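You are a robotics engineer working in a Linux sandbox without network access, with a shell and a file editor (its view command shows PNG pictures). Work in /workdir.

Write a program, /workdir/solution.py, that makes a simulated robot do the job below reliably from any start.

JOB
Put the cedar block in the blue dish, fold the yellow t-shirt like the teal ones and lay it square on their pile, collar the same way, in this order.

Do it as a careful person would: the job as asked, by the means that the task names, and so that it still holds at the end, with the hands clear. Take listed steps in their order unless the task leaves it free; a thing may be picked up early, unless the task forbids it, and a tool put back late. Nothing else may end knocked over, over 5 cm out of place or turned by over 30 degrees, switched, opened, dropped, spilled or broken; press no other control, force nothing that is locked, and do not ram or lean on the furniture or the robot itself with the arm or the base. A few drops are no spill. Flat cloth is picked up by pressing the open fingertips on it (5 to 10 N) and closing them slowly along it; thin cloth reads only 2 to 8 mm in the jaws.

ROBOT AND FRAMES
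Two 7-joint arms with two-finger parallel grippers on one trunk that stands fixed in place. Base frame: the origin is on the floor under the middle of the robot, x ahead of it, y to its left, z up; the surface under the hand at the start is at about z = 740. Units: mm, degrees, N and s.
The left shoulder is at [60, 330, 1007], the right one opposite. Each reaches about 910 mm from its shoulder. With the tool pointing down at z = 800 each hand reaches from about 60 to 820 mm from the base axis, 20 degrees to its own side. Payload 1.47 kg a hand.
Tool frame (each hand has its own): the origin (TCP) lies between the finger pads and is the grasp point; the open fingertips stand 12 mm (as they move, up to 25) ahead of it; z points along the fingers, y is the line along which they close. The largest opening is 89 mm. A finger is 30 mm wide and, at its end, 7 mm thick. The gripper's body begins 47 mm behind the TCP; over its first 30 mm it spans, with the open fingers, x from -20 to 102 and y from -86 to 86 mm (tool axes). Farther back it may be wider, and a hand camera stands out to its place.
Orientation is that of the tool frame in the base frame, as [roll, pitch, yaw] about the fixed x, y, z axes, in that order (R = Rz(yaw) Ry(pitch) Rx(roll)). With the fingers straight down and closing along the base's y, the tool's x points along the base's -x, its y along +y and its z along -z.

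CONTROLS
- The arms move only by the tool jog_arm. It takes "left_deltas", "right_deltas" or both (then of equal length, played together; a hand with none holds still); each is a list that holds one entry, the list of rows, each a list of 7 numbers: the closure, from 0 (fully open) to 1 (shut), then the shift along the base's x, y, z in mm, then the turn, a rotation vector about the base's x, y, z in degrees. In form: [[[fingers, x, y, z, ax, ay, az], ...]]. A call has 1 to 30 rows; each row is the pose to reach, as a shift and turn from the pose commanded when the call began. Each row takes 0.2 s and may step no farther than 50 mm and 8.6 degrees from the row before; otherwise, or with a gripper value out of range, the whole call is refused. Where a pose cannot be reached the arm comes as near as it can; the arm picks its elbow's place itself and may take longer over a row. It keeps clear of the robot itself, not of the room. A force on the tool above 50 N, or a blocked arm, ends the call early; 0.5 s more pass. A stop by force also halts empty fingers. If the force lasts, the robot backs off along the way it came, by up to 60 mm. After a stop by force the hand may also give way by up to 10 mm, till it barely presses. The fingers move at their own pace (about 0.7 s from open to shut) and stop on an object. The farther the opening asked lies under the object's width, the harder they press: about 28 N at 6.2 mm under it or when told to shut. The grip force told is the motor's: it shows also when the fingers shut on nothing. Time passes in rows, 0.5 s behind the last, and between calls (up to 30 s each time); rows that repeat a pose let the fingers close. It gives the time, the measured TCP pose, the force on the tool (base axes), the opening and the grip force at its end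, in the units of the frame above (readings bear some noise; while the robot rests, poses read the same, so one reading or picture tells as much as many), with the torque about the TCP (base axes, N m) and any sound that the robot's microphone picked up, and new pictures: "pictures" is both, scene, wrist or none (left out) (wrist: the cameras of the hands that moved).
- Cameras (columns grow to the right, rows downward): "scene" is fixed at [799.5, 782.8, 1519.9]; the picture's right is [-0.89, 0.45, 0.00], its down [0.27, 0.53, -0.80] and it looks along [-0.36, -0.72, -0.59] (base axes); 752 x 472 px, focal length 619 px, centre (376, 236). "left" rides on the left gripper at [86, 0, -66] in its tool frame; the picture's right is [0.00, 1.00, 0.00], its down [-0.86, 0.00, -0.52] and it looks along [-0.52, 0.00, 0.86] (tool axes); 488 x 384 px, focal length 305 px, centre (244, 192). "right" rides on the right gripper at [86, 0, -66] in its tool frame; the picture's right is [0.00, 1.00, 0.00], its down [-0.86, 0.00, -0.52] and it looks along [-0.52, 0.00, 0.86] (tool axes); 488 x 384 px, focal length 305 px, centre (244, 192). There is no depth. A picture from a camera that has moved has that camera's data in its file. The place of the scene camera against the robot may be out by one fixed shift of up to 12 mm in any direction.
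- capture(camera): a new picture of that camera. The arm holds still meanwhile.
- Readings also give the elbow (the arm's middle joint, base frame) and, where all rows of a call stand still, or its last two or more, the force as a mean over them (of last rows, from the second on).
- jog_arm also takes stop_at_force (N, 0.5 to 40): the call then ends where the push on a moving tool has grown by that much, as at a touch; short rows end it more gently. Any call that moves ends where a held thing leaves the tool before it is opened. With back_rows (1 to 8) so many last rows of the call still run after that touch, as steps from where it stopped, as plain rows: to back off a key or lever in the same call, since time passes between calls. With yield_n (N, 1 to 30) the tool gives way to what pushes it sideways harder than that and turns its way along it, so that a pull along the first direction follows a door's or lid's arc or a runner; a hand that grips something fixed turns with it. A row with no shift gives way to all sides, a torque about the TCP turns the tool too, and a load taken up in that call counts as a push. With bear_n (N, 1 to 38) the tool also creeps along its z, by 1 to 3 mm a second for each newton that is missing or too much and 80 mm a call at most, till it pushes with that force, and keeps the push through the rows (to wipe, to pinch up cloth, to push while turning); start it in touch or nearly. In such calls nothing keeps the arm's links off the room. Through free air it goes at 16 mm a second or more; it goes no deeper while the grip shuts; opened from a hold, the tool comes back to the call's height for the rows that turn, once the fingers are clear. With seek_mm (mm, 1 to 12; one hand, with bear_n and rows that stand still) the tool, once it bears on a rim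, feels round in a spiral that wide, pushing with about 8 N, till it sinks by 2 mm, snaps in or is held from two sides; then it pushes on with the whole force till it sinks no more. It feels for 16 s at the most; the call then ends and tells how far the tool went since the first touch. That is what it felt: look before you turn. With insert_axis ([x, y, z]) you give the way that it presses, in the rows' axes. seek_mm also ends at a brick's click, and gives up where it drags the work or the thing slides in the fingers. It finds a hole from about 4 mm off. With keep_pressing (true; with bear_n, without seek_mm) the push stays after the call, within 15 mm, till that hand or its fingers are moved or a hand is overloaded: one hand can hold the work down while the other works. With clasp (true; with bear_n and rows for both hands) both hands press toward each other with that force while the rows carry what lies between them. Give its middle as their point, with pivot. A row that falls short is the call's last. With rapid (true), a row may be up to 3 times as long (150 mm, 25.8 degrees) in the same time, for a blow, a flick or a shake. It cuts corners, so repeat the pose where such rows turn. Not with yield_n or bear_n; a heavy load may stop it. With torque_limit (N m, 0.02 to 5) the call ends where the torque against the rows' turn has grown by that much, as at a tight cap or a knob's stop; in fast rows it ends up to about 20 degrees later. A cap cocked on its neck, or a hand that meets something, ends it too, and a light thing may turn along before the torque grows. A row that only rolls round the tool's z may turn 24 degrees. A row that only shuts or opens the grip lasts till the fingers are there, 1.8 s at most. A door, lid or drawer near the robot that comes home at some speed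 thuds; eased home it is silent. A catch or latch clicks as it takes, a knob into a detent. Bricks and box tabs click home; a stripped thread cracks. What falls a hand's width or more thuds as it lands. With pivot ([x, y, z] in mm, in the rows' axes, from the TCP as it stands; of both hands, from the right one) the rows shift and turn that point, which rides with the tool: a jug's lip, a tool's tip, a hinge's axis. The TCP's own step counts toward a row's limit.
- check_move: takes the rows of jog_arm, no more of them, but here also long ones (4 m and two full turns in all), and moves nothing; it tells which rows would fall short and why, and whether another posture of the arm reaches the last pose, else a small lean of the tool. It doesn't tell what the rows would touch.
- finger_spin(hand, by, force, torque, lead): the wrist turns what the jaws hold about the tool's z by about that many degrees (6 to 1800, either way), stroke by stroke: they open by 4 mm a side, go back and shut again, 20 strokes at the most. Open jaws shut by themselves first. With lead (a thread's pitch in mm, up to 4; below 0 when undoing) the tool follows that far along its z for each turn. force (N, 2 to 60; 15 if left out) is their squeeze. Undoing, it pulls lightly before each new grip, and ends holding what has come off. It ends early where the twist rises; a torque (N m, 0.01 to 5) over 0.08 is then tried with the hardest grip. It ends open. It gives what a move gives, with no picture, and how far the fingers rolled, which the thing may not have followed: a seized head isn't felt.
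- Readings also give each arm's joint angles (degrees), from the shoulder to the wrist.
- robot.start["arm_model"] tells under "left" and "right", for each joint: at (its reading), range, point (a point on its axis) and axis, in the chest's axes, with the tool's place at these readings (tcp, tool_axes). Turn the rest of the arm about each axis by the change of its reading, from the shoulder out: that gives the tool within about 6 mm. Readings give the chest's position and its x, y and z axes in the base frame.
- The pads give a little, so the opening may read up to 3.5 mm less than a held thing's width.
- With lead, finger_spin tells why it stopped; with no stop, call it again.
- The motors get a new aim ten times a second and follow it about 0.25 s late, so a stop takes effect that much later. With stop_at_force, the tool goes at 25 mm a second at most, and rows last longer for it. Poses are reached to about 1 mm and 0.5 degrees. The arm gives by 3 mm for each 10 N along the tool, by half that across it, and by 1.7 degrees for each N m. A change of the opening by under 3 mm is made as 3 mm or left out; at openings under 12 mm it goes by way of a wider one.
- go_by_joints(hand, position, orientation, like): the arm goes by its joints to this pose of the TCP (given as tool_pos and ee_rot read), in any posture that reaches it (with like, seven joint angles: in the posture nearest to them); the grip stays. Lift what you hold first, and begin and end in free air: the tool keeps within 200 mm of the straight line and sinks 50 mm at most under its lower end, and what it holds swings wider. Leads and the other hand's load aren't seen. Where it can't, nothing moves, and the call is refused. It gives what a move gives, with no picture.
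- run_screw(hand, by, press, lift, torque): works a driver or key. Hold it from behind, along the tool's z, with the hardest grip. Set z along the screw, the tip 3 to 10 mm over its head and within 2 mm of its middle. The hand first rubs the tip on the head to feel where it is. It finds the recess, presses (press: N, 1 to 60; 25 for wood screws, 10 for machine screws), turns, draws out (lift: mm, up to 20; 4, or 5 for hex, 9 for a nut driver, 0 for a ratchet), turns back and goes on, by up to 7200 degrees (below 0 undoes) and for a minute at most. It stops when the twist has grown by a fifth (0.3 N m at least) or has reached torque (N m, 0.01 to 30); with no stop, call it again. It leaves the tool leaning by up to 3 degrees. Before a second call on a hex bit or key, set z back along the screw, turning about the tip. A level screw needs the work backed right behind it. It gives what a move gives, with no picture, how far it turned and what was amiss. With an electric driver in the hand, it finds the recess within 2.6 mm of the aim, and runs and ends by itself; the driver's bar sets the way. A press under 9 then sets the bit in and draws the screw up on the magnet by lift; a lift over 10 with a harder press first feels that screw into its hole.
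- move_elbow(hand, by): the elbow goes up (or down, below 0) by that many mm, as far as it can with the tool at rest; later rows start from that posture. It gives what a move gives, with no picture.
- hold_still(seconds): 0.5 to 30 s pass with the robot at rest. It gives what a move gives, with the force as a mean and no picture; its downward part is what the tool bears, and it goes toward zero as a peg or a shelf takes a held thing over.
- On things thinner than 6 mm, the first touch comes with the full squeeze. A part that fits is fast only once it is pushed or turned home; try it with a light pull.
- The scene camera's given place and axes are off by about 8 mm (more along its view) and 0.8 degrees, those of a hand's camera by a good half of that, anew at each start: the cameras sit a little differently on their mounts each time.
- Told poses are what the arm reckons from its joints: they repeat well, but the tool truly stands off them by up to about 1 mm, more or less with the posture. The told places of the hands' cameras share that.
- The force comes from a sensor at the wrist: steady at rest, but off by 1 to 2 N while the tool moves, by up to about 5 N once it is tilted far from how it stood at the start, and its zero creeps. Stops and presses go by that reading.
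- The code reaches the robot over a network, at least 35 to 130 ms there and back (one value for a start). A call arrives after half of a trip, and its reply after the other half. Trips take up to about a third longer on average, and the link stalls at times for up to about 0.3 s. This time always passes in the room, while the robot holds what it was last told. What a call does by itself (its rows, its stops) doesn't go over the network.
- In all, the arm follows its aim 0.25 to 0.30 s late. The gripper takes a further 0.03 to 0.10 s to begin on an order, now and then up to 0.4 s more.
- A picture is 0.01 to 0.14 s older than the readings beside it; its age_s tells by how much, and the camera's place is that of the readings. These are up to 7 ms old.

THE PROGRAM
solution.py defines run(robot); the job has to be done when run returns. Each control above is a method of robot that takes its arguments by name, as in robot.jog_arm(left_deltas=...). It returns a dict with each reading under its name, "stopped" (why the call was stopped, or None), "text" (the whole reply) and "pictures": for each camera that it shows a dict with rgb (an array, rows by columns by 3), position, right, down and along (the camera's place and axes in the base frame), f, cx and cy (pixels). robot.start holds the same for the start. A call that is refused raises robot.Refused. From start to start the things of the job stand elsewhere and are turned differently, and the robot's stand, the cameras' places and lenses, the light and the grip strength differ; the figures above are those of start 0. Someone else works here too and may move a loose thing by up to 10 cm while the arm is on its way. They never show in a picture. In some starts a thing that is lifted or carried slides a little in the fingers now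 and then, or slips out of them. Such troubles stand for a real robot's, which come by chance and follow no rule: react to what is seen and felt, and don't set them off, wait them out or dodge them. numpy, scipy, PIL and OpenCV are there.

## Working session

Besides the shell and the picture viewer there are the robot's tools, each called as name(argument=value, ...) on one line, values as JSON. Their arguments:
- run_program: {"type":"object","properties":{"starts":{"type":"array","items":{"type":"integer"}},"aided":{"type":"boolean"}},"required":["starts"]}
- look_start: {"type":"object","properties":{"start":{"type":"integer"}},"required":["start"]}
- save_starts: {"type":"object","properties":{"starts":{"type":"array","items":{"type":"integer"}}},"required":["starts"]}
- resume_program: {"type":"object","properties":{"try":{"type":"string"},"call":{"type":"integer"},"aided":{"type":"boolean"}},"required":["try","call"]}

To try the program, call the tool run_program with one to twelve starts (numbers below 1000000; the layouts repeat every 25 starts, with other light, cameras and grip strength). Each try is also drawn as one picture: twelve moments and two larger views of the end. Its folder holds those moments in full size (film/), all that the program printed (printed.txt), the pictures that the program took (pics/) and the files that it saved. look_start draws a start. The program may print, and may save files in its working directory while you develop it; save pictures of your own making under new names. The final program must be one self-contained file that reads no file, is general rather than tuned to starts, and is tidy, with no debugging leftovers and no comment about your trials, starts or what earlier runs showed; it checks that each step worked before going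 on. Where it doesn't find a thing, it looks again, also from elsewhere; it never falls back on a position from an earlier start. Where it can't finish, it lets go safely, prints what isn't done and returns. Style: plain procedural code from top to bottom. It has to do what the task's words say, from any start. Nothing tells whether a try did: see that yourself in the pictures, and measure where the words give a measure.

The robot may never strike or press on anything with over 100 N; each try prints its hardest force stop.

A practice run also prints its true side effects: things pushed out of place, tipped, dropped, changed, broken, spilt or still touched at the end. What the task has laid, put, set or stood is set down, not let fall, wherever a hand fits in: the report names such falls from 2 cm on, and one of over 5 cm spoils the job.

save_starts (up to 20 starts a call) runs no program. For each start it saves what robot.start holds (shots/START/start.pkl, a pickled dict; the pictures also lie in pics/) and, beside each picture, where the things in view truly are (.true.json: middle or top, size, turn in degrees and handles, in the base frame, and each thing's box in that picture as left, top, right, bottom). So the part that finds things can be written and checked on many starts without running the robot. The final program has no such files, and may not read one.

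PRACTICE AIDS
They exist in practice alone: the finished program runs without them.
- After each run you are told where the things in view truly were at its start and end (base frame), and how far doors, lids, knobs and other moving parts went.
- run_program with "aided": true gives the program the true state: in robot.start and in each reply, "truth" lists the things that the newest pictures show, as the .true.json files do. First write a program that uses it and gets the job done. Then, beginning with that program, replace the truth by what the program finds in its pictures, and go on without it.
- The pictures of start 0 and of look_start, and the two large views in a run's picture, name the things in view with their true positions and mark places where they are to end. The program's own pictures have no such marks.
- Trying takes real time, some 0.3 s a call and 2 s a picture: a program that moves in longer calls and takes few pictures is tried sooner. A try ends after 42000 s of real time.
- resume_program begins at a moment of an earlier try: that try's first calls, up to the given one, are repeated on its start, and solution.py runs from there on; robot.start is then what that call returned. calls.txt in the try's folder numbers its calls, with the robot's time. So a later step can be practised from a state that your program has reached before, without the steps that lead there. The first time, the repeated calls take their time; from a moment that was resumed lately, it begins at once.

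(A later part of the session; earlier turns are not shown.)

```bash
cd /workdir; sed -n 420,860p dev/core.py
```

```text
def overview(y, x=None, apart=410):
    """Pictures from high above with one camera over y and the other one beside it."""
    x = np.clip(room["front"] + 120, 420, 510) if x is None else x
    tilt = np.clip(azimuth(np.array([660, room.get("back", 1000) + 15 - x])) - 32, -4, 14)
    ys = {"left": y, "right": min(y - apart, -200)} if y > -20 else {"left": max(y + apart, 40), "right": max(y, -720)}
    clear = {h: (arms[h]["at"] + [0, 0, 60 * (arms[h]["at"][2] < TABLE + 200)], *pose(h)[1:]) for h in HANDS}
    shots = photos([clear, {h: camera_pose([x, ys[h], 1400], tilt) for h in HANDS}])
    return list(shots.values())


def map_table(shots):
    """Find the table's edges; tells whether it was seen."""
    top = ndi.binary_opening(pale(top_view(shots, TABLE), .12), np.ones((15, 15)))
    points = GRID[top & (top.sum(1) * CELL > 260)[:, None] & (top.sum(0) * CELL > 160)]
    if len(points) * CELL ** 2 < 2e5:
        return False
    low, high = np.percentile(points, .15, axis=0), np.percentile(points, 99.85, axis=0)
    room.update(front=low[0], back=high[0], inside=np.minimum(GRID - low, high - GRID).min(2), others=np.zeros(GRID.shape[:2], bool))
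    log("table", low, high) #D
    return True


def map_pile(shots):
    """Find the pile by the print on top of it, and how much it and the other things are in the way; tells whether it was seen."""
    view = top_view(shots, room["pile_top"])
    chest = find_print(view, patches(view, TEAL)[0])
    if chest is None:
        return False
    room["pile"] = shifted(*chest[:2], 85), chest[1]
    ahead, left = local(GRID, *room["pile"])
    room["from_pile"] = distance_from((abs(ahead) < FOLDED[0] / 2 + 2) & (abs(left) < FOLDED[1] / 2 + 2))
    view = top_view(shots, TABLE + 12)
    in_sight = (view[..., 2] > 0) & (distance_from(patches(view, YELLOW)[0]) > 20)
    room["others"][in_sight] = (coloured(view, OTHER) & (room["inside"] > 10) & (room["from_pile"] > 30))[in_sight]
    room["free"] = np.minimum(room["from_pile"], distance_from(ndi.binary_opening(room["others"], iterations=3)))
    room["clutter"] = (np.clip(15 - room["free"], 0, 60) + 4 * np.clip(15 - room["from_pile"], 0, 40)
                       + 4 * np.maximum(0, GRID[..., 0] + 20 - room["back"]))
    room.update(pile_size=np.array(FOLDED)) #D
    log("pile", room["pile"]) #D
    return True


def search(found, places):
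    """Look from one place after another until found(pictures) gives something; the pictures add up."""
    shots = []
    for place in places:
        shots = overview(*place) + shots
        result = found(shots)
        if result:
            return result
    return None


def surface(xy, margin):
    """The height of what lies within margin of xy."""
    if at_points(room["from_pile"], xy) < margin:
        return room["pile_top"]
    return TABLE + 16 * (at_points(room["free"], xy) < margin)


# ---------------------------------------------------------------- the block

def block_and_dish(shots):
    """The block, the dish and whether the block lies on the pile."""
    block, dish = find_box(shots, CEDAR, room["pile_top"] + 10, BLOCK), find_box(shots, BLUE, TABLE + 14, DISH)
    pile = GRID[patches(top_view(shots, room["pile_top"]), TEAL)[0]]
    on_pile = bool(block) and (length(pile - block[0]) < 55).sum() * CELL ** 2 > 3000
    if not on_pile:
        block = find_box(shots, CEDAR, TABLE + 14, BLOCK)
    return (block, dish, on_pile) if block and dish else None


def block_grip(block, dish):
    """The easiest way to take the block and to set it along the dish: hand, yaw from its length, tilt, yaw in the dish."""
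    ways = []
    for hand in HANDS:
        offsets = [np.array([*xy, z]) - SHOULDER[hand] for xy, z in ((block[0], TABLE + 55), (dish[0], TABLE + 25))]
        for turn in (0, 90, 180, 270):
            for askew in (0, -20, 20):
                yaws = (block[1] + turn, block[1] + wrap(dish[1] - block[1], 180) + turn + askew)
                twist = max(abs(wrap(yaw - azimuth(offset))) for yaw, offset in zip(yaws, offsets))
                for tilt in range(-20, 46, 5):
                    miss = sum(overreach(offset, attitude(yaw, tilt).apply([0, 0, 1])) for yaw, offset in zip(yaws, offsets))
                    cost = 5 * miss + abs(tilt) + abs(askew) / 2 + turn % 180 / 4 + twist / 20 + max(0, twist - 120)
                    ways.append((cost, hand, turn, tilt, turn + askew))
    return min(ways)[1:]


def peek(hand, point, rot, gap):
    """A close picture of point, from a little way back along the fingers."""
    place = np.array(point) - rot.apply([17, 0, 174])
    return list(photos([{hand: (place, rot, gap)}]).values())


def home_in(hand, thing, colour, z, sides, turn, tilt):
    """Look closely at a thing until it is seen where it was last taken to be; gives its centre and direction."""
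    for _ in range(4):
        seen = find_box(peek(hand, [*thing[0], z], attitude(thing[1] + turn, tilt), arms[hand]["gap"]), colour, z, sides, thing[0])
        if seen is None:
            return None
        moved = length(seen[0] - thing[0])
        thing = (seen[0], thing[1] + wrap(seen[1] - thing[1], 180))
        if moved < 20:
            return thing
    return None


def find_dish_holding(hand, dish, turn, tilt):
    """Home in on the dish, with wider looks round its last place if it has been moved away."""
    for step in ([0, 0], [0, 90], [0, -90], [90, 0], [-90, 0]):
        seen = home_in(hand, (dish[0] + step, dish[1]), BLUE, TABLE + 14, DISH, turn, tilt)
        if seen:
            return seen
    return None


def carry_block(block, dish, on_pile):
    """One attempt at taking the block to the dish; tells whether it was set down there."""
    hand, turn, tilt, turn_in_dish = block_grip(block, dish)
    log("block grip", hand, turn, tilt, turn_in_dish) #D
    take_turn(hand)
    width = BLOCK[0] if turn % 180 else BLOCK[1]
    gap = arms[hand]["gap"] = min(width + 26, OPEN)
    under = room["pile_top"] if on_pile else TABLE
    block = home_in(hand, block, CEDAR, under + 12, BLOCK, turn, tilt)
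    if block is None:
        return False
    rot = attitude(block[1] + turn, tilt)
    aim = np.array([*block[0], under + 8]) - rot.apply([0, 0, 20])
    move([{hand: (aim + [0, 0, 40], rot, gap)}])
    if not touch_down(hand):
        return False
    felt = arms[hand]["at"][2] + rot.apply([-15 * np.sign(tilt), 0, fingertips(gap)])[2]
    log("felt", felt) #D
    taken_at = arms[hand]["at"] + [0, 0, fingertips(width) - fingertips(gap) + 3]
    move([{hand: (taken_at, rot, gap)}])
    grip([hand], width - 12)
    if abs(arms[hand]["width"] - width + 2) > 5:
        grip([hand], gap)
        return False
    if on_pile:
        room["pile_top"] = felt
    move([{hand: (taken_at + [0, 0, 45], rot, width - 12)}])
    dish = find_dish_holding(hand, (dish[0], block[1] + wrap(dish[1] - block[1], 180)), turn_in_dish, tilt)
    if dish:
        rot = attitude(dish[1] + turn_in_dish, tilt)
        aim = np.array([*dish[0], TABLE + 8]) - rot.apply([0, 0, 20])
    move([{hand: (aim + [0, 0, 35], rot, width - 12)}])
    set_down = arms[hand]["width"] > width - 8 and touch_down(hand) and dish is not None
    grip([hand], width + 10)
    return set_down


def put_block_in_dish():
    """Tells whether the block has come to lie in the dish. One that slips in is taken again and set down."""
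    set_down = True
    for attempt in range(7):
        seen = search(block_and_dish, [(room["dish"][1] - 100,), (-150,), (420,), (150, 560), (-450,)])
        if seen is None:
            return False
        block, dish, _ = seen
        room["dish"] = dish[0]
        ahead, left = local(block[0], *dish)
        log("block in dish?", round(ahead), round(left)) #D
        if abs(ahead) < 24 and abs(left) < 19 and abs(wrap(block[1] - dish[1], 180)) < 40 and (set_down or attempt > 3):
            return True
        if attempt < 6:
            set_down = carry_block(*seen)
    return False


# ---------------------------------------------------------------- handling cloth

def pinch_cost(hand, xy, yaw, either_way=True):
    """How awkward a pinch at xy is: for reach, for the table's edges and for things under the fingers or the hand."""
    _, tilt, cost = pinch_pose(hand, xy, yaw, either_way)
    behind = shifted(xy, azimuth(xy - SHOULDER[hand][:2]), -70)
    return (cost + (np.maximum(0, length(xy - SHOULDER[hand][:2]) - 790) / 12) ** 2 + np.clip(50 - at_points(room["free"], xy), 0, 45) ** 2 / 20
            + np.maximum(0, 40 - at_points(room["inside"], xy)) ** 2 / 10
            + np.maximum(0, xy[..., 0] + 125 - tilt - room["back"]) ** 2 / 10
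            + (tilt > 36) * np.maximum(0, 50 - at_points(room["from_pile"], behind)))


def pair_cost(left, right):
    """How awkward it is to pinch these two spots, with the jaws closing square to the line between them."""
    line = azimuth(left - right)
    return pinch_cost("left", left, line) + pinch_cost("right", right, line) + (wrap(line - 90) / 65) ** 4


def carry_cost(hand, xy, z):
    """How awkward it is to hold cloth at this place."""
    far = np.hypot(length(xy - SHOULDER[hand][:2]), z - SHOULDER[hand][2])
    return ((np.maximum(0, far - 760) / 35) ** 2 + 30 * np.maximum(0, far - 890) + (np.maximum(0, 340 - far) / 20) ** 2
            + 5 * np.maximum(0, xy[..., 0] + 115 - room["back"]) + 5 * np.maximum(0, 205 - xy[..., 0]))


def grasp_at(hand, spot, inward, yaw, either_way=True, least_tilt=-90):
    """A planned pinch. Its tip is the point of the fingertips, in the tool frame, that meets the cloth."""
    yaw, tilt, _ = pinch_pose(hand, spot, yaw, either_way)
    tilt = max(tilt, least_tilt)
    return dict(spot=spot, inward=inward, yaw=yaw, tilt=tilt, tip=np.array([np.clip(-.8 * tilt, -12, 12), 0, 24]))


def approach(grasps):
    """The stops that bring the open fingertips down to just over the cloth."""
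    def over(hand, grasp, height):
        rot = attitude(grasp["yaw"], grasp["tilt"])
        place = np.array([*grasp["spot"], surface(grasp["spot"], 50) + height]) - rot.apply(grasp["tip"])
        return place, within_reach(hand, place, rot) if height > 50 else rot, PINCH_GAP
    return [{h: over(h, g, height) for h, g in grasps.items()} for height in (115, 24, 4)]


def held_point(hand, tip):
    return (arms[hand]["at"] + arms[hand]["rot"].apply(tip))[:2]


def pinch(grasps):
    """Pinch the cloth as planned, and again further inward where a hand comes up empty; tells whether all hold it."""
    empty = list(grasps)
    for _ in range(3):
        log("pinch", {h: (g["spot"].round(), round(g["yaw"]), g["tilt"]) for h, g in grasps.items() if h in empty}) #D
        move(approach({h: grasps[h] for h in empty}))
        rows = {}
        for hand in empty:
            if surface(grasps[hand]["spot"], 50) > surface(grasps[hand]["spot"], -10):
                touch_down(hand)
            # The finger on the other hand's side stays put, so that the cloth between the hands isn't strained.
            at, rot, _ = pose(hand)
            line = sum(g["spot"] - grasps[hand]["spot"] for g in grasps.values())
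            jaws = rot.apply([0, 1, 0])
            slide = jaws * (jaws[:2] @ line) / max(length(line), 1) * PINCH_GAP / 2
            rows[hand] = [(at + t * slide, rot, (1 - t) * PINCH_GAP) for t in (0, .25, .5, .75, 1, 1)]
        play(rows, bear_n=6)
        empty = [h for h in empty if arms[h]["width"] < 1.5]
        if not empty:
            for hand, grasp in grasps.items():
                grasp["spot"] = held_point(hand, grasp["tip"])
            return True
        let_go(empty)
        for hand in empty:
            grasps[hand]["spot"] = shifted(grasps[hand]["spot"], grasps[hand]["inward"], 12)
    let_go([h for h in grasps if h not in empty])
    return False


def let_go(hands):
    if hands:
        opened = {h: (*pose(h)[:2], PINCH_GAP + 5) for h in hands}
        move([opened, opened, {h: (at - rot.apply([0, 0, 35]) + [0, 0, 35], rot, gap) for h, (at, rot, gap) in opened.items()}])


def holds(hands):
    return all(arms[h]["width"] > .8 for h in hands)


def hold_of(grasps, slack=0, lean=24):
    """The middle between the hands, the heading square to their line, and each hand's grasp as seen in that frame.

    A hand keeps its tilt only where that takes its wrist away from the other hand.
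    """
    spots = [grasps[h]["spot"] for h in HANDS if h in grasps]
    middle, heading = np.mean(spots, axis=0), wrap(azimuth(spots[0] - spots[-1]) - 90) if len(spots) > 1 else 0
    hold = {}
    for hand, g in grasps.items():
        left = local(g["spot"], middle, heading)[1]
        away = g["tilt"] * (unit(g["yaw"]) @ (middle - g["spot"])) > 0
        hold[hand] = dict(left=left - np.sign(left) * slack / 2, yaw=g["yaw"] - heading, tilt=min(g["tilt"], 35) * away, tip=g["tip"], lean=lean)
    return middle, heading, hold


def holding(hold, middle, heading, z):
    """The stop at which the fingertips of a hold stand about middle, at height z.

    Where one hand is behind the other, each leans to its own side.
    """
    stop = {}
    for hand, g in hold.items():
        point = np.array([*shifted(middle, heading, 0, g["left"]), z[hand] if isinstance(z, dict) else z])
        lean = g["lean"] * np.sign(g["left"]) * np.sin(np.radians(heading))
        rot = Rot.from_rotvec([*lean * unit(heading + 90), 0], degrees=True) * attitude(heading + g["yaw"], g["tilt"])
        rot = within_reach(hand, point - within_reach(hand, point, rot).apply(g["tip"]), rot)
        stop[hand] = (point - rot.apply(g["tip"]), rot, 0)
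    return stop


def swing(hold, start, goal):
    """Stops that carry a hold from start to goal, each (middle, heading, height), keeping the hands' distance."""
    count = 1 + int(abs(goal[1] - start[1]) / 30)
    return [holding(hold, *(a + (b - a) * k / count for a, b in zip(start, goal))) for k in range(count + 1)]


def hanging(points, a, b):
    """How far points of the pattern lie toward a from the middle, and how deep they hang, when it is held at a and b."""
    along, across = local(points, (a + b) / 2, azimuth(a - b))
    return along, abs(across)


def plan_lays(held, drop, least_run, body, next_cost, senses, may_overhang=False):
    """Ways to lay down cloth that hangs by drop, so that it lies clear and can be taken next.

    The hands run sideways while they sink; after a short run the cloth's low end is bunched or hangs over the table's
    edge. Places on the cloth are given as (left, depth): body lists some, and next_cost is handed a function that puts
    them on the table. A way is (cost, where the hands finish, their heading, the sense in which the cloth then lies
    from them along it, the length of their run).
    """
    _, held_heading, hold = held
    places = GRID[::10, ::10][(room["inside"][::10, ::10] > 26) & (abs(GRID[::10, ::10, 1] - room["work_y"]) < 500)]
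    full_run, plans = drop + SWEEP + 40, []
    for heading in range(-100, 101, 10):
        turn = heading * (len(hold) > 1)

        def hands_cost(middle, z):
            cost = 0
            for hand, g in hold.items():
                xy = shifted(middle, heading, 0, g["left"])
                twist = abs(turn + g["yaw"] - azimuth(xy - SHOULDER[hand][:2]))
                cost = cost + carry_cost(hand, xy, z) + np.maximum(0, twist - 130) ** 2 / 20
                if z < TABLE + 100:
                    cost = cost + np.clip(45 - at_points(room["from_pile"], xy), 0, 45) / 2 + np.maximum(0, 25 - at_points(room["inside"], xy)) ** 2 / 40
            return cost
        finish = (turn / 70) ** 4 + ((turn - held_heading) / 90) ** 4 + hands_cost(places, TABLE + 40)
        for sense, reluctance in senses.items():
            def spot(left, depth):
                return shifted(places, heading, sense * depth, left)
            overhang = np.maximum(0, room["front"] + 20 - spot(body[:, :1], body[:, 1:])[..., 0]).mean(0)
            cost = finish + reluctance + next_cost(spot) + ((overhang / 6) ** 2 if may_overhang else 6 * overhang)
            for run in np.linspace(least_run, full_run, 4):
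                start = spot(0, run)
                lying = spot(body[:, :1], body[:, 1:] * (run - SWEEP / 2) / drop)
                swept = at_points(room["clutter"], lying).mean(0) + 6 * np.maximum(0, 125 - length(lying - room["dish"])).max(0)
                beyond = np.maximum(0, room["front"] + 60 - start[:, 0])
                total = (cost + swept + hands_cost(start, TABLE + drop + 30) + ((full_run - run) / np.where(beyond > 60, 70, 40)) ** 2
                         + beyond / (30 if len(hold) > 1 else 2))
                plans.append((total.min(), places[total.argmin()], heading, sense, run))
    return sorted(plans, key=lambda plan: plan[0])


def lay_stops(held, drop, plan):
    """The stops that lift the cloth until it hangs free, and those that lay it down as planned."""
    (middle, held_heading, hold), (_, finish, heading, sense, run) = held, plan
    turn = heading * (len(hold) > 1)
    rise = 150 if len(hold) > 1 else 330
    lift = swing(hold, (middle, held_heading, TABLE + rise), (shifted(finish, heading, sense * run), turn, TABLE + drop + 40))
    low = {h: surface(shifted(finish, heading, 0, g["left"]), 65) + 16 for h, g in hold.items()}
    slope = min(run - SWEEP, drop - 30)
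    return lift, [holding(hold, shifted(finish, heading, sense * ahead), turn, {h: max(low[h], TABLE + height) for h in hold})
                  for ahead, height in ((run, drop + 8), (run - SWEEP, drop - 40), (slope, slope - 20), (slope / 2, slope / 2 - 15), (0, 0))]


def spanning(held, span):
    return *held[:2], {h: dict(g, left=np.sign(g["left"]) * span / 2) for h, g in held[2].items()}


def lay_out(grasps, drop, plan, span=0):
    """Lift the pinched cloth, draw it taut (to span at most) and lay it down; tells whether the hands kept hold of it."""
    log("plan", *plan) #D
    held = hold_of(grasps)
    lift, _ = lay_stops(held, drop, plan)
    move(lift + lift[-1:] * 2)
    if holds(grasps) and span > 2 * held[2][min(grasps)]["left"] + 10:
        reply = move(lay_stops(spanning(held, span), drop, plan)[0][-1:], step=10, stop_at_force=4)
        reached = length(held_point("left", grasps["left"]["tip"]) - held_point("right", grasps["right"]["tip"]))
        log("taut", round(2 * held[2]["left"]["left"]), round(reached), round(span), bool(reply["stopped"])) #D
        held = spanning(held, reached - 8 * bool(reply["stopped"]))
    glance("hang") #D
    stops = lay_stops(held, drop, plan)[1]
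    if move(stops, step=42)["stopped"]:
        move(stops[-1:])
    kept = holds(grasps)
    _, finish, heading, sense, run = plan
    room.update(let_go_at={h: held_point(h, g["tip"]) for h, g in grasps.items()}, sense=sense, laid=run - SWEEP / 2,
                shirt_y=shifted(finish, heading, sense * drop / 2)[1])
    let_go(list(grasps))
    return kept


def pinch_pair(picks, leaning=()):
    """Pinches for the two hands' picks, with the jaws square to their line or else leaning to the hand's own shoulder."""
    line = azimuth(picks[0][0] - picks[1][0])
    return {h: grasp_at(h, spot, inward, azimuth(spot - SHOULDER[h][:2]) - 20 * np.sign(SHOULDER[h][1]), False, 30) if h in leaning
            else grasp_at(h, spot, inward, line) for h, (spot, inward, _) in zip(HANDS, picks)}


def pinches_in_reach(picks):
    near = HANDS[int(picks[1][0][0] < picks[0][0][0])]
    styles = (pinch_pair(picks, leaning) for leaning in ((), (near,), HANDS))
    return next((grasps for grasps in styles if can_reach(approach(grasps))), None)


def hangs(name, picks, following, bias=0, lead=None, face=0, drop=None, least_run=None, stretch=25):
    """The ways to lift the shirt at two picks, each (spot, inward azimuth, point of the pattern), and to lay it afresh.

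    following costs the next pinches, given a function that puts points of the pattern on the table. The face that is
    uppermost toward lead stays so if face is positive and goes under if it is negative; its size tells how much that
    matters.
    """
    ways = []
    for left, right in (picks, picks[::-1]):
        awkward = pair_cost(left[0], right[0])
        if awkward > 300:
            continue
        span = max(length(left[0] - right[0]), length(left[2] - right[2]) * (stretch > 0))
        held = spanning(hold_of(pinch_pair((left, right))), span)
        body = np.column_stack(hanging(SHEET, left[2], right[2]))
        depth = drop or body[:, 1].max()
        body = np.unique(np.round(body / 70), axis=0) * 70
        sense = 1 if lead is None else int(np.sign(local(lead, *held[:2])[0] * (face or 1)))
        plans = plan_lays(held, depth, least_run or depth + 10, body, lambda spot: following(lambda point: spot(*hanging(point, left[2], right[2]))),
                          {sense: 0, -sense: abs(face)} if abs(face) < 500 else {sense: 0}, name in ("shoulders", "hem"))
        order = (left, right)
        ways += [dict(cost=bias + awkward / 2 + plan[0], name=name, picks=order, span=span, stretch=stretch, drop=depth, plan=plan) for plan in plans]
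    return ways


def hang(ways):
    """Carry out the cheapest of the ways that the arms can do. Gives its name or "lost", or None if there is none."""
    ways, pinches, tried = sorted((way for way in ways if way["cost"] < 400), key=lambda way: way["cost"]), {}, []
    if ways:
        both_ready()
    for way in ways:
        picks, plan = way["picks"], way["plan"]
        if any(other["picks"] is picks and other["plan"][2:4] == plan[2:4] and other["plan"][4] < plan[4] + 80 for other in tried):
            continue
        if id(picks) not in pinches:
            pinches[id(picks)] = pinches_in_reach(picks)
        grasps = pinches[id(picks)]
        if not grasps:
            continue
        log(way["name"], "cost", round(way["cost"]), "drop", round(way["drop"]), [p[2].round() for p in picks], plan) #D
        if can_reach(approach(grasps) + sum(lay_stops(spanning(hold_of(grasps), way["span"]), way["drop"], plan), [])):
            room["held_by"] = [pick[2] for pick in picks]
            span = (way["span"] + way["stretch"]) * (way["stretch"] > 0)
            return way["name"] if pinch(grasps) and lay_out(grasps, way["drop"], plan, span) else "lost"
        tried.append(way)
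        if len(tried) == 30:
            break
    return None


# ---------------------------------------------------------------- opening the shirt
```

```bash
cd /workdir; sed -n 860,1274p dev/core.py
```

```text
def either_hand(a, b):
    return np.minimum(pair_cost(a, b), pair_cost(b, a))


def inset(point):
    """Where the pattern is pinched for this corner."""
    return point + 24 * unit(azimuth(MIDDLE - point))


def lay_strand(grasps):
    """Trail the shirt from one hand over the table, so that both ends of the strand can be pinched."""
    def next_cost(spot):
        return sum(either_hand(spot(0, 20), spot(left, DIAGONAL - 30)) for left in (-45, 45)) / 2
    body = np.array([(side * (30 + 12 * k), DIAGONAL * k / 6) for k in range(7) for side in (1, 0, -1)])
    plan = plan_lays(hold_of(grasps), DIAGONAL, DIAGONAL, body, next_cost, {1: 0, -1: 0})[0]
    return "strand" if lay_out(grasps, DIAGONAL, plan) else "lost"


def draw_out_corner(shirt, away_from):
    """Hang the shirt from the corner that lies farthest from a point: the opposite one comes to lie at the far end."""
    place, outward, _ = max(corners(shirt), key=lambda c: length(c[0] - away_from) + 100 * c[2]
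                            - pinch_cost("right", shifted(c[0], c[1], -22), c[1]))
    grasps = {"right": grasp_at("right", shifted(place, outward, -22), outward + 180, outward)}
    take_turn("right")
    return lay_strand(grasps) if pinch(grasps) else "lost"


def hang_by_diagonal(shirt):
    """Take both ends of a strand that runs from a shoulder to a hem corner: this bares the other shoulder."""
    found = corners(shirt)
    near = min(found, key=lambda c: length(c[0] - room["let_go_at"]["right"]))
    far = max(found, key=lambda c: length(c[0] - near[0]))
    log("strand", near, far, length(far[0] - near[0])) #D
    if length(far[0] - near[0]) < .8 * DIAGONAL:
        return None
    picks = [(shifted(place, outward, -22), outward + 180, inset(point))
             for (place, outward, _), point in ((near, SHOULDER_SEAM * MIRROR), (far, HEM))]

    def following(put):
        ends = [put(pick[2]) for pick in picks]
        return sum(np.minimum(*(either_hand(put(inset(corner)), end) for end in ends)) for corner in (SHOULDER_SEAM, HEM * MIRROR)) / 2
    return hang(hangs("diagonal", picks, following, drop=320, least_run=300, stretch=45))


def rim_of(shirt):
    return GRID[shirt & ~ndi.binary_erosion(shirt)]


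def pick_on_rim(shirt, place, point):
    """The pick at this place on the shirt's outline, which is taken to be that point of the pattern."""
    inward = azimuth(GRID[shirt & (length(GRID - place) < 55)].mean(0) - place)
    return shifted(place, inward, 24), inward, inset(point)


def diagonal_picks(shirt):
    """The corners that can be taken once the shirt is laid down from a diagonal, by name and side.

    The free cuff lies farthest from the hands' line. From there the outline bulges along both shoulders to the one
    hand, and falls straight to the hem corner at the other. Without a bulge it is the free hem corner that lies there.
    """
    left, right = (room["let_go_at"][h] for h in HANDS)
    middle, heading = (left + right) / 2, azimuth(left - right) - 90 * room["sense"]
    rim = rim_of(shirt)
    depth, along = local(rim, middle, heading)
    apex = max(corners(shirt), key=lambda corner: local(corner[0], middle, heading)[0] + 150 * corner[2])[0]
    height, aside = local(apex, middle, heading)
    if height < 170:
        return {}
    ends = {side: rim[(side * along - 3 * np.maximum(0, depth - 25)).argmax()] for side in (1, -1)}
    bulges = {}
    for side, end in ends.items():
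        ahead, out = local(GRID[shirt], apex, azimuth(end - apex))
        bulges[side] = ((side * out < 0) & (ahead > 110)).sum() * CELL ** 2
    top = max(bulges, key=bulges.get)
    log("apex", apex, round(height), bulges) #D
    if bulges[top] < 6500:
        top = max(ends, key=lambda side: length(ends[side] - apex))
        places = {("hem", 1): apex, ("shoulder", 1): ends[top]}
    else:
        elsewhere = 1000 * ((top * local(rim, apex, azimuth(ends[top] - apex))[1] > 5) | (top * (along - aside) < 0))
        shoulder = rim[(abs(length(rim - apex) - length(CUFF - SHOULDER_SEAM)) + elsewhere).argmin()]
        other = rim[(abs(length(rim - shoulder) - 2 * SHOULDER_SEAM[1]) + elsewhere).argmin()]
        places = {("shoulder", -1): shoulder, ("shoulder", 1): other}
    places["hem", -1] = ends[-top]
    return {(name, side): pick_on_rim(shirt, place, CORNERS[name] * [1, side]) for (name, side), place in places.items()}


def recognise(view, shirt):
    """Fit the pattern, doubled over the line between the hands that laid it, to the shirt's outline and its print.

    Gives the fit's score, up to 1, and a function that puts points of the pattern on the table.
    """
    left, right = (room["let_go_at"][h] for h in HANDS)
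    middle, heading, sense = (left + right) / 2, azimuth(left - right) - 90, room["sense"]

    def put(points, a, b, sunk):
        along, depth = hanging(points, a, b)
        return shifted(middle, heading, sense * np.clip(depth - sunk, -10, room["laid"] + 20), along)
    depths, alongs = np.meshgrid(np.arange(-100, room["laid"], 5.), np.arange(-400, 400, 5.), indexing="ij")
    window = shifted(middle, heading, sense * depths, alongs)
    on_table = at_points(room["inside"], window) > 0
    seen = at_points(shirt, window) & on_table
    white = GRID[pale(view, .28) & ndi.binary_erosion(shirt, iterations=5)]
    rim, fits = inset(RIM), []
    for a in rim[rim[:, 1] > -1]:
        for b in rim[abs(length(rim - a) - length(left - right) - 15) < 40]:
            along, across = local(OUTLINE, (a + b) / 2, azimuth(a - b))
            meant = sum(length(abs(point) - abs(aim)) < 5 for point, aim in zip((a, b), room["held_by"]))
            for sunk in (0, 25, 50, 80, 120):
                drawn = np.zeros(seen.shape, "u1")
                for side in (1, -1):
                    cv2.fillPoly(drawn, [np.int32(np.column_stack([along + 400, side * across - sunk + 100]) / 5 + .5)], 1)
                drawn[:17] = 0
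                astray = length(put(np.array([PRINT_DEPTH - 10, 0]), a, b, sunk) - white.mean(0)) if len(white) > 200 else 0
                overlap = (drawn & seen).sum() / ((drawn & on_table) | seen).sum()
                fits.append((overlap - np.clip(astray - 40, 0, 150) / 1000 + .03 * meant, a, b, sunk))
    score, *fit = max(fits, key=lambda fit: fit[0])
    log("fit", score, *[np.round(v) for v in fit]) #D
    sketch(lambda points: put(points, *fit)) #D
    room["held_by"] = fit[:2]
    return score, lambda points: put(points, *fit)


def is_bare(point):
    """Tells whether no other layer of the shirt comes near this point of the pattern, the way it was laid."""
    along, depth = hanging(np.vstack([point, SHEET[length(SHEET - point) > 120]]), *room["held_by"])
    return np.hypot(along[1:] - along[0], depth[1:] - depth[0]).min() > 40 and depth[0] < room["laid"]


def open_picks(shirt, put):
    """The corners of the pattern, by name and side, that lie at the shirt's edge with no other layer near them."""
    picks = {}
    for name, corner in CORNERS.items():
        edge = rim_of(shirt) if name == "shoulder" else np.array([found[0] for found in corners(shirt)])
        for side in (1, -1):
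            place = put(corner * [1, side])
            seen = edge[length(edge - place).argmin()]
            log("pick", name, side, place.round(), seen, is_bare(corner * [1, side])) #D
            if is_bare(corner * [1, side]) and at_points(room["inside"], place) > 0 and length(seen - place) < 75:
                picks[name, side] = pick_on_rim(shirt, seen, corner * [1, side])
    return picks


def opening_hangs(shirt, picks, chest_up, face):
    """The ways to hang the shirt from the two ends of one of its four sides, so that it lies open with its chest up.

    The strip beyond the hands folds toward the face that was underneath: along a side, it must not be the chest.
    """
    def following(put):
        again = np.minimum(*(either_hand(put(inset(corner)), put(inset(corner * MIRROR))) for corner in (HEM, SHOULDER_SEAM)))
        sun = put(np.array([PRINT_DEPTH - 50, 0]))
        unseen = 2 * np.maximum(0, 40 - at_points(room["inside"], sun)) + np.clip(70 - at_points(room["from_pile"], sun), 0, 70) / 2
        return np.minimum(1.5 * either_hand(put(WAIST), put(WAIST * MIRROR)) + unseen, 100 + again) + again / 3
    sides = [("shoulders", ("shoulder", 1), ("shoulder", -1), 0, 350), ("hem", ("hem", 1), ("hem", -1), 5, 460)]
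    sides += [("side", ("shoulder" if ("shoulder", side) in picks else "cuff", side), ("hem", side), 15 if chest_up else 40, None)
              for side in (1, -1)]
    room["strip_under"] = chest_up
    return [way for name, a, b, bias, least_run in sides if a in picks and b in picks
            for way in hangs(name, [picks[a], picks[b]], following, bias, GRID[shirt].mean(0), face if chest_up else -face, least_run=least_run)]


# ---------------------------------------------------------------- folding

def on_chest(chest, depth, left=0):
    """Where a point of the pattern lies, going by the print."""
    centre, heading, shear = chest
    return shifted(centre, heading, PRINT_DEPTH - depth, left + shear * max(0, PRINT_DEPTH - depth))


def chest_is_flat(shirt, chest):
    """Tells whether the shirt covers the whole outline of its chest, and nothing lies beyond the collar."""
    collar, heading = on_chest(chest, 0), chest[1]
    shares = (cover(shirt, collar, heading, (-215, -70), (-125, 125)), cover(shirt, collar, heading, (-70, -40), (-95, 95)),
              1 - cover(shirt, collar, heading, (30, 60), (-170, 170)))
    log("chest", np.round(shares, 2)) #D
    return min(shares) > .93


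def reach_of(shirt, origin, heading, half_width):
    """How far the shirt reaches from origin along heading, within a strip of that half width."""
    ahead, left = local(GRID[shirt], origin, heading)
    return np.median([ahead[abs(left - middle) < 8].max(initial=0) for middle in np.linspace(-half_width, half_width, 9)])


def drape_ways(spots_of, heading, side, depths):
    """The ways to take the halved shirt by the fold of one side, at these depths: (cost, side, depths, each hand's spot).

    spots_of puts a point of the pattern on the table. The first hand takes the collar end.
    """
    centre, pile_heading = room["pile"]
    ways = []
    for order, square in ((HANDS, -90), (HANDS[::-1], 90)):
        spots = {h: spots_of(depth, side * SIDE_FOLD) for h, depth in zip(order, depths)}
        cost = (wrap(heading + square) / 55) ** 4 + ((pile_heading + square) / 70) ** 4 + depths[0] - COLLAR_PINCH
        for hand, depth in zip(order, depths):
            cost = cost + pinch_cost(hand, spots[hand], heading, False) + sum(
                carry_cost(hand, shifted(centre, pile_heading, FOLD_DEPTH / 2 - depth, side * offset), room["pile_top"] + height)
                for offset, height in DRAPE) / 3
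        ways.append((cost, side, depths, spots))
    return ways


def drape_cost(put):
    """How awkward it would be to take the halved shirt to the pile from where put has it."""
    top = put(np.array([0, 0]))
    heading = azimuth(top - put(np.array([FOLD_DEPTH, 0])))[0]
    costs = np.min([[way[0] for way in drape_ways(lambda depth, left: shifted(top, heading, -depth, left), heading, side,
                                                  (COLLAR_PINCH, FOLD_DEPTH - 20))] for side in (1, -1)], axis=1)
    return costs.min(0) + np.minimum(costs.max(0), 60) / 2


def halving_hangs(shirt, chest, least_width):
    """The ways to lift the shirt by both sides of its waist and to lay it down with the lower half under the chest."""
    heading = chest[1]
    waist = on_chest(chest, min(FOLD_DEPTH, PRINT_DEPTH + reach_of(shirt, chest[0], heading + 180, 120) - 18))
    edges = {side: min(reach_of(shirt, waist, heading + 90 * side, 15), HALF_WIDTH + 3) for side in (1, -1)}
    log("waist", waist.round(), edges) #D
    if min(edges.values()) < least_width:
        return []
    picks = [(shifted(waist, heading, 0, side * (edge - 20)), heading - 90 * side, np.array([FOLD_DEPTH, side * (edge - 20)]))
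             for side, edge in edges.items()]
    return hangs("halved", picks, drape_cost, 0, on_chest(chest, 0), 1000, least_run=FOLD_DEPTH + 50, stretch=0)


def hem_shows(shirt, chest, side):
    """Tells whether the hem of the halved shirt shows beside the shoulder."""
    return cover(shirt, on_chest(chest, 0), chest[1], (-42, -34), sorted((side * 140, side * 155))) > .7


def lay_on_pile(shirt, chest):
    """Lift the halved shirt by one side fold and drape it on the pile in an S, which folds both sides under.

    Where the hem doesn't show, the pinch lies farther from the shoulder, so as to catch the lower half too.
    """
    heading = chest[1]
    fold = PRINT_DEPTH + reach_of(shirt, chest[0], heading + 180, 90)
    ways = [way for side in (1, -1) for way in drape_ways(lambda *point: on_chest(chest, *point), heading, side,
                                                          (COLLAR_PINCH + 18 * (not hem_shows(shirt, chest, side)), fold - 20))]
    both_ready()
    centre, pile_heading = room["pile"]
    for cost, side, depths, spots in sorted(ways, key=lambda way: way[0]):
        log("drape way", round(cost), side, list(spots), np.round(depths)) #D
        if cost > 400:
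            break
        (first, second), inward = spots, heading - 90 * side
        grasps = {first: grasp_at(first, spots[first], inward, heading, False)}
        grasps[second] = grasp_at(second, spots[second], inward, heading, False, min(24 + max(0, grasps[first]["tilt"]), 50))

        def stops(lean):
            middle, held_heading, hold = hold_of(grasps, -2, lean)
            turned = held_heading + wrap(pile_heading - azimuth(spots[first] - spots[second]))
            way = [(shifted(centre, pile_heading, fold / 2 - np.mean(depths), side * offset), turned, room["pile_top"] + height) for offset, height in DRAPE]
            return ([holding(hold, shifted(middle, inward, 15), held_heading, TABLE + 170)]
                    + swing(hold, (shifted(middle, inward, 45), held_heading, TABLE + 390), way[0]), [holding(hold, *stop) for stop in way[1:]])
        lean = next((lean for lean in (0, 10, 20) if can_reach(approach(grasps) + sum(stops(lean), []))), None)
        if lean is None:
            continue
        if not pinch(grasps):
            return "lost"
        lift, drape = stops(lean)
        move(lift + lift[-1:] * 4)
        glance("over pile") #D
        if not holds(HANDS):
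            return lay_aside(grasps)
        move(drape, step=36)
        glance("draped") #D
        let_go(HANDS)
        room["shirt_y"] = centre[1]
        return "piled"
    return None


def lay_aside(grasps):
    """After a slip, lay the shirt on the table with the hand that still holds it."""
    for hand in HANDS:
        if holds([hand]):
            make_room_for(hand)
            lay_strand({hand: dict(grasps[hand], spot=held_point(hand, grasps[hand]["tip"]))})
    return "lost"


def look_at_pile():
    """Two pictures from above the pile: one from straight over it, and one from beside."""
    centre, heading = room["pile"]
    hand = HANDS[int(centre[1] < 0)]
    make_room_for(hand)
    return [photos([{hand: camera_pose([*shifted(centre, heading, ahead, left), 1230], 0, heading)}])[hand]
            for ahead, left in ((-30, 0), (-90, 150 * np.sign(SHOULDER[hand][1])))]


def thickness(shots):
    """How high the shirt stands on the pile, from the heights at which its weave matches in two pictures."""
    grid = shifted(*room["pile"], *np.meshgrid(np.arange(-105, 95, 1.5), np.arange(-90, 90, 1.5)))
    heights, matches = np.arange(0, 90, 2), []
    for height in heights:
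        charts = [np.log(top_view([shot], room["pile_top"] + height, grid)[..., 2] + .05) for shot in shots]
        a, b = (chart - ndi.gaussian_filter(chart, 3) for chart in charts)
        both, first, second = (ndi.gaussian_filter(product, 7) for product in (a * b, a * a, b * b))
        matches.append(both / np.sqrt(first * second + 1e-12))
    return np.percentile(heights[np.argmax(matches, axis=0)], 97)


def flaw_on_pile():
    """How far the shirt is from lying neatly on the pile, as the largest share of any tolerance that it uses up."""
    shots = look_at_pile()
    centre, heading = room["pile"]
    view = top_view(shots[:1], room["pile_top"] + 15)
    shirt = patches(view, YELLOW)[0]
    chest = find_print(view, shirt)
    if chest is None:
        packet(shots) #D
        return np.inf
    edges = np.array([reach_of(shirt, centre, heading + turn, 75) for turn in (0, 90, 180, 270)])
    off = edges - np.tile(FOLDED, 2) / 2
    farthest = np.array([local(GRID[shirt], centre, heading + turn)[0].max() for turn in (0, 90, 180, 270)])
    flaws = {
        "turned": abs(wrap(chest[1] - heading)) / 12,
        "collar off the middle": abs(local(on_chest(chest, PRINT_DEPTH / 2), centre, heading)[1] - (off[1] - off[3]) / 2) / 22,
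        "edges": abs(off).max() / 22,
        "size": abs(off[:2] + off[2:]).max() / 19,
        "sticking out": ((farthest - edges) / [20, 15, 15, 15]).max(),
        "gaps": (1 - cover(shirt, centre, heading, (15 - edges[2], edges[0] - 25), (15 - edges[3], edges[1] - 15))) / .03,
        "pile uncovered": distance_from(shirt)[patches(view, TEAL)[0]].max(initial=0) / 32,
        "lumpy": thickness(shots) / 58,
    }
    log("on pile", "off", off.round(), "out", (farthest - edges).round(), np.round([*local(chest[0], *room["pile"]), wrap(chest[1] - heading)]), {k[:4]: round(float(v), 2) for k, v in flaws.items()}) #D
    packet(shots) #D
    return max(flaws.values())


def find_shirt(shots):
    """The pictures, their view from above and the shirt in it, if all of its outline is seen."""
    view = top_view(shots, room["shirt_z"])
    shirt = patches(view, YELLOW, -70)[0]
    unseen = ndi.binary_dilation(shirt, iterations=3) & (view[..., 2] == 0) & (room["inside"] > (0 if len(shots) < 6 else 45))
    return (shots, view, shirt) if area(shirt) > 15000 and unseen.sum() < 40 else None


def find_chest(shots, view, shirt, toward=None):
    """The shirt's print, from the joined view or, where that has a seam through it, from a single picture."""
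    views = (top_view([shot], room["shirt_z"]) for shot in shots)
    return (find_print(view, shirt) or next(filter(None, (find_print(single, shirt & (single[..., 2] > 0)) for single in views)), None)
            or find_print(view, shirt, toward))


def next_step(steps, shots, view, shirt):
    """Do the most advanced step that the shirt's state allows, and tell which one it was."""
    last, step = steps[-1], None
    if last == "strand":
        return hang_by_diagonal(shirt) or draw_out_corner(shirt, room["let_go_at"]["right"])
    chest_up = area(pale(view, .28) & ndi.binary_erosion(shirt, iterations=6)) > 1000
    if last == "diagonal":
        step = hang(opening_hangs(shirt, diagonal_picks(shirt), chest_up, 40))
    elif last in ("shoulders", "hem", "side"):
        score, put = recognise(view, shirt)
        tries = steps[::-1].index("diagonal")
        chest = find_chest(shots, view, shirt, azimuth(put(MIDDLE / 2) - put(MIDDLE)) if last == "shoulders" else None)
        if score > .7 and chest and all(is_bare(WAIST * [1, side]) for side in (1, -1)):
            step = hang(halving_hangs(shirt, chest, 125 if room["strip_under"] or tries > 2 else 148))
        if score > .7 and tries < 5 and not step:
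            step = hang(opening_hangs(shirt, open_picks(shirt, put), chest_up, 150))
    elif last == "halved" and (chest := find_chest(shots, view, shirt)) and chest_is_flat(shirt, chest):
        size = sum(reach_of(shirt, chest[0], chest[1] + turn, 90) for turn in (0, 180))
        log("halved", size, [hem_shows(shirt, chest, side) for side in (1, -1)]) #D
        if abs(size - FOLDED[0]) < 15 and (steps[-2] == "halved" or any(hem_shows(shirt, chest, side) for side in (1, -1))):
            step = lay_on_pile(shirt, chest)
        if not step and steps[-2] != "halved":
            step = hang(halving_hangs(shirt, chest, 125))
    return step or draw_out_corner(shirt, GRID[shirt].mean(0))


def fold_shirt():
    steps = ["heap"]
    steps = resumed(steps) #D
    for _ in range(MOST_STEPS):
        y = room["shirt_y"]
        room["shirt_z"] = room["pile_top"] + 12 if steps[-1] == "piled" else TABLE + 5
        seen = search(find_shirt, [(y,), (y - 200,), (y + 200,), (y, 560), (-700,), (300,)])
        if seen is None:
            return False
        room["shirt_y"] = GRID[seen[2]].mean(0)[1]
        map_pile(seen[0])
        show(steps, seen[0], seen[2]) #D
        steps.append(next_step(steps, *seen))
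        if steps[-1] == "piled":
            flaw = flaw_on_pile()
            if flaw < min(.78 + .05 * steps.count("piled"), 1) or len(steps) > MOST_STEPS - 5:
                return flaw < 1
    return False


def run(robot):
    arms.update(robot=robot, **{h: {"gap": OPEN, "mount": np.zeros(2)} for h in HANDS})
    room.update(pile_top=TABLE + 41, dish=np.array([500, 250]))
    note(robot.start)
    if not resume(robot): #R
        unfold_arms()
        calibrate_cameras()
        if not search(map_table, [(200, 420, 850), (-30, 420), (400, 420)]):
            print("The table was not found: nothing is done.")
            return
        if not put_block_in_dish():
            print("The block is not in the dish, and the shirt is not folded.")
            return
        y = room["dish"][1] - 260
        if not search(map_pile, [(y,), (y - 250,), (y + 250,), (y, 560)]):
            print("The pile was not found: the shirt is not folded.")
            return
        room["shirt_y"] = room["work_y"] = room["pile"][0][1] - 380
    if not fold_shirt():
        print("The shirt does not lie folded on the pile.")
    if not put_block_in_dish():
        print("The block is no longer in the dish.")
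    finish() #D
```

```bash
cd /workdir; cat dev/hooks.py dev/build.py dev/ed.py; ls runs; cat tmp/sum.py
```

```text
import pickle, time
T0 = time.time()
DEV = dict(t=0, pics=[], truth=None, n=0, calls=0)
def log(*a):
    with open("log.txt", "a") as f: print("%5.1f" % DEV["t"], *[np.round(x, 2) if isinstance(x, float) else x for x in a], file=f)
def heard(r):
    DEV["t"] = r.get("time_s", DEV["t"]); DEV["calls"] += 1
    if r.get("truth"): DEV["truth"] = r["truth"]
    if "left_tool_pos" in r or "right_tool_pos" in r:
        log("      |", *["%s %s w%.1f f%s q%s" % (h[0], np.round(r[h + "_tool_pos"]).astype(int).tolist(), r[h + "_grip_width"], np.round(r[h + "_contact_force"]).astype(int).tolist(), np.round(r[h + "_joint angles"]).astype(int).tolist()) for h in HANDS if h + "_tool_pos" in r], r.get("stopped") or "", "W%d" % (time.time() - T0))
def keep(hand, shot, reply): DEV["pics"].append((DEV["t"], hand, dict(shot), reply.get("truth")))
def glance(name):
    p = arms["robot"].capture(camera="scene")["pictures"]["scene"]
    cv2.imwrite("g%02d_%s.png" % (DEV["n"], name.replace(" ", "_")), p["rgb"][..., ::-1])
def show(steps, shots, shirt):
    DEV["n"] += 1; v = top_view(shots, TABLE + 5 if steps[-1] != "piled" else room["pile_top"] + 8)
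    im = np.clip(cv2.cvtColor(v, cv2.COLOR_HSV2BGR) * 190, 0, 255).astype("u1"); ij = lambda p: tuple(int(x) for x in ((np.array(p[:2]) - GRID[0, 0]) / CELL)[::-1])
    for c in corners(shirt): cv2.circle(im, ij(c[0]), 2, (0, 0, 255), -1)
    T = [t for t in DEV["truth"] or [] if "own_corners" in t]
    if T:
        for p, col in zip(T[0]["own_corners"] + [T[0]["neck"]], [(255, 0, 0), (255, 255, 0), (0, 255, 0), (255, 0, 255), (255, 255, 255)]): cv2.circle(im, ij(p), 4, col, 1)
    c = ij([room["front"] + 270, GRID[shirt].mean(0)[1]]); DEV["c"] = np.array(c); im = cv2.getRectSubPix(im, (380, 330), c)[::-1, ::-1].copy()
    cv2.putText(im, "%d %s t=%d" % (DEV["n"], steps[-1], DEV["t"]), (4, 14), 0, .5, (0, 255, 255)); cv2.imwrite("v%02d.png" % DEV["n"], im)
    log("=====", DEV["n"], steps, "area", area(shirt), T, "wall", round(time.time() - T0))
    pickle.dump(dict(steps=list(steps), shots=[dict(s, rgb=s["rgb"].astype("f2")) for s in shots], truth=T, room={k: (v.astype("f2") if np.ndim(v) == 2 else v) if isinstance(v, np.ndarray) else v for k, v in room.items() if k != "shots"},
                     arms={h: {k: arms[h][k] for k in ("grey", "mount")} for h in HANDS}, t=DEV["t"]), open("s%02d.pkl" % DEV["n"], "wb"))
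def sketch(put):
    im = cv2.imread("v%02d.png" % DEV["n"]); c = DEV["c"]; dense = np.vstack([np.linspace(p, q, 20) for p, q in zip(OUTLINE, np.roll(OUTLINE, -1, 0))])
    cv2.polylines(im, [np.int32(np.array([189.5, 164.5]) - (((put(dense) - GRID[0, 0]) / CELL)[:, ::-1] - c))], True, (0, 0, 255), 1); cv2.imwrite("v%02d.png" % DEV["n"], im)
def packet(shots):
    DEV["n"] += 1; (c, h), z = room["pile"], room["pile_top"] + 10; s = shots[0]; P = shifted(c, h, *np.meshgrid(np.arange(165, -165, -1.), np.arange(190, -190, -1.), indexing="ij"))
    ray = np.dstack([P, np.full(P.shape[:2], z)]) - s["position"]; u, v = ((s[k] - .5 + s["f"] * (ray @ s[a]) / (ray @ s["along"])).astype("f4") for k, a in (("cx", "right"), ("cy", "down")))
    im = np.clip(cv2.remap(s["rgb"].astype("f4"), u, v, cv2.INTER_CUBIC)[..., ::-1] * 190, 0, 255).astype("u1").copy(); a, b = (room["pile_size"] / 2).astype(int)
    cv2.rectangle(im, (190 - b, 165 - a), (190 + b, 165 + a), (0, 0, 255), 1); cv2.putText(im, "%d piled t=%d" % (DEV["n"], DEV["t"]), (4, 14), 0, .5, (0, 0, 255)); cv2.imwrite("v%02d.png" % DEV["n"], im)
    T = [t for t in DEV["truth"] or [] if "own_corners" in t]; log("=====", DEV["n"], "packet area", T)
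    pickle.dump(dict(steps=["piled"], shots=[dict(s, rgb=s["rgb"].astype("f2")) for s in shots], truth=T, room={k: (v.astype("f2") if np.ndim(v) == 2 else v) if isinstance(v, np.ndarray) else v for k, v in room.items()}, t=DEV["t"]), open("s%02d.pkl" % DEV["n"], "wb"))
def resume(robot): return False
def resumed(steps): return steps
def finish(): log("end", DEV["truth"])
import sys,re
src=open('/workdir/dev/core.py').read(); hooks=open('/workdir/dev/hooks.py').read()
out=''.join(hooks if l.rstrip().endswith('#H') else l for l in src.splitlines(True))
open('/workdir/solution.py','w').write(out)
class Ed:
    def __init__(s,f='/workdir/dev/core.py'): s.f=f; s.s=open(f).read()
    def __call__(s,a,b):
        assert s.s.count(a)==1,(a,s.s.count(a)); s.s=s.s.replace(a,b)
    def func(s,name,new):
        import re
        m=re.search(r'^def %s\(.*?(?=^\S|\Z)'%name,s.s,re.S|re.M)
        i=m.start(); m2=re.compile(r'^\S',re.M).search(s.s,s.s.index('\n',i)+1); j=m2.start() if m2 else len(s.s)
        s.s=s.s[:i]+(new.strip('\n')+'\n\n\n' if new else '')+s.s[j:]
    def save(s): open(s.f,'w').write(s.s)
004_start0
005_start0
005_start1
005_start11
005_start12
005_start2
005_start23
005_start3
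005_start4
005_start5
005_start6
005_start7
005_start8
006_start0
006_start1
006_start14
006_start15
006_start20
006_start22
007_start10
007_start13
007_start2
007_start20
007_start5
007_start6
008_start0
008_start11
008_start12
008_start13
008_start16
008_start17
008_start18
008_start2
008_start21
008_start23
008_start4
008_start6
009_start0
009_start1
009_start10
009_start2
009_start20
009_start6
010_start10
011_start20
012_start0
012_start17
012_start20
012_start3
012_start8
012_start9
013_start0
013_start11
013_start16
013_start23
013_start4
013_start5
014_start1
014_start12
014_start17
014_start20
014_start24
014_start7
015_start12
015_start13
015_start16
015_start2
015_start23
015_start4
import sys,glob,re,ast,os
tot=[]
for d in sorted(glob.glob('/workdir/tmp/%s/*_*'%sys.argv[1])+glob.glob('/workdir/runs/%s_*'%sys.argv[1]),key=lambda d:[int(x) for x in re.findall(r'\d+',d.split('/')[-1])]):
    L=open(d+'/log.txt').read().splitlines(); st=[l for l in L if '=====' in l and "['" in l]
    if not st: continue
    steps=ast.literal_eval(re.search(r"\['.*?'\]",st[-1]).group(0)); ok=[l for l in L if 'on pile' in l]
    print(d.split('/')[-1].ljust(5),len(steps),' '.join(dict(heap='',strand='s',diagonal='D',side='S',flat='H',hem='H',shoulders='T',halved='F',piled='P',lost='x')[s] for s in steps),'|',[o[14:] for o in ok], sorted({l.split('!! ')[1].split(':')[0] for l in L if '!!' in l}))
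```

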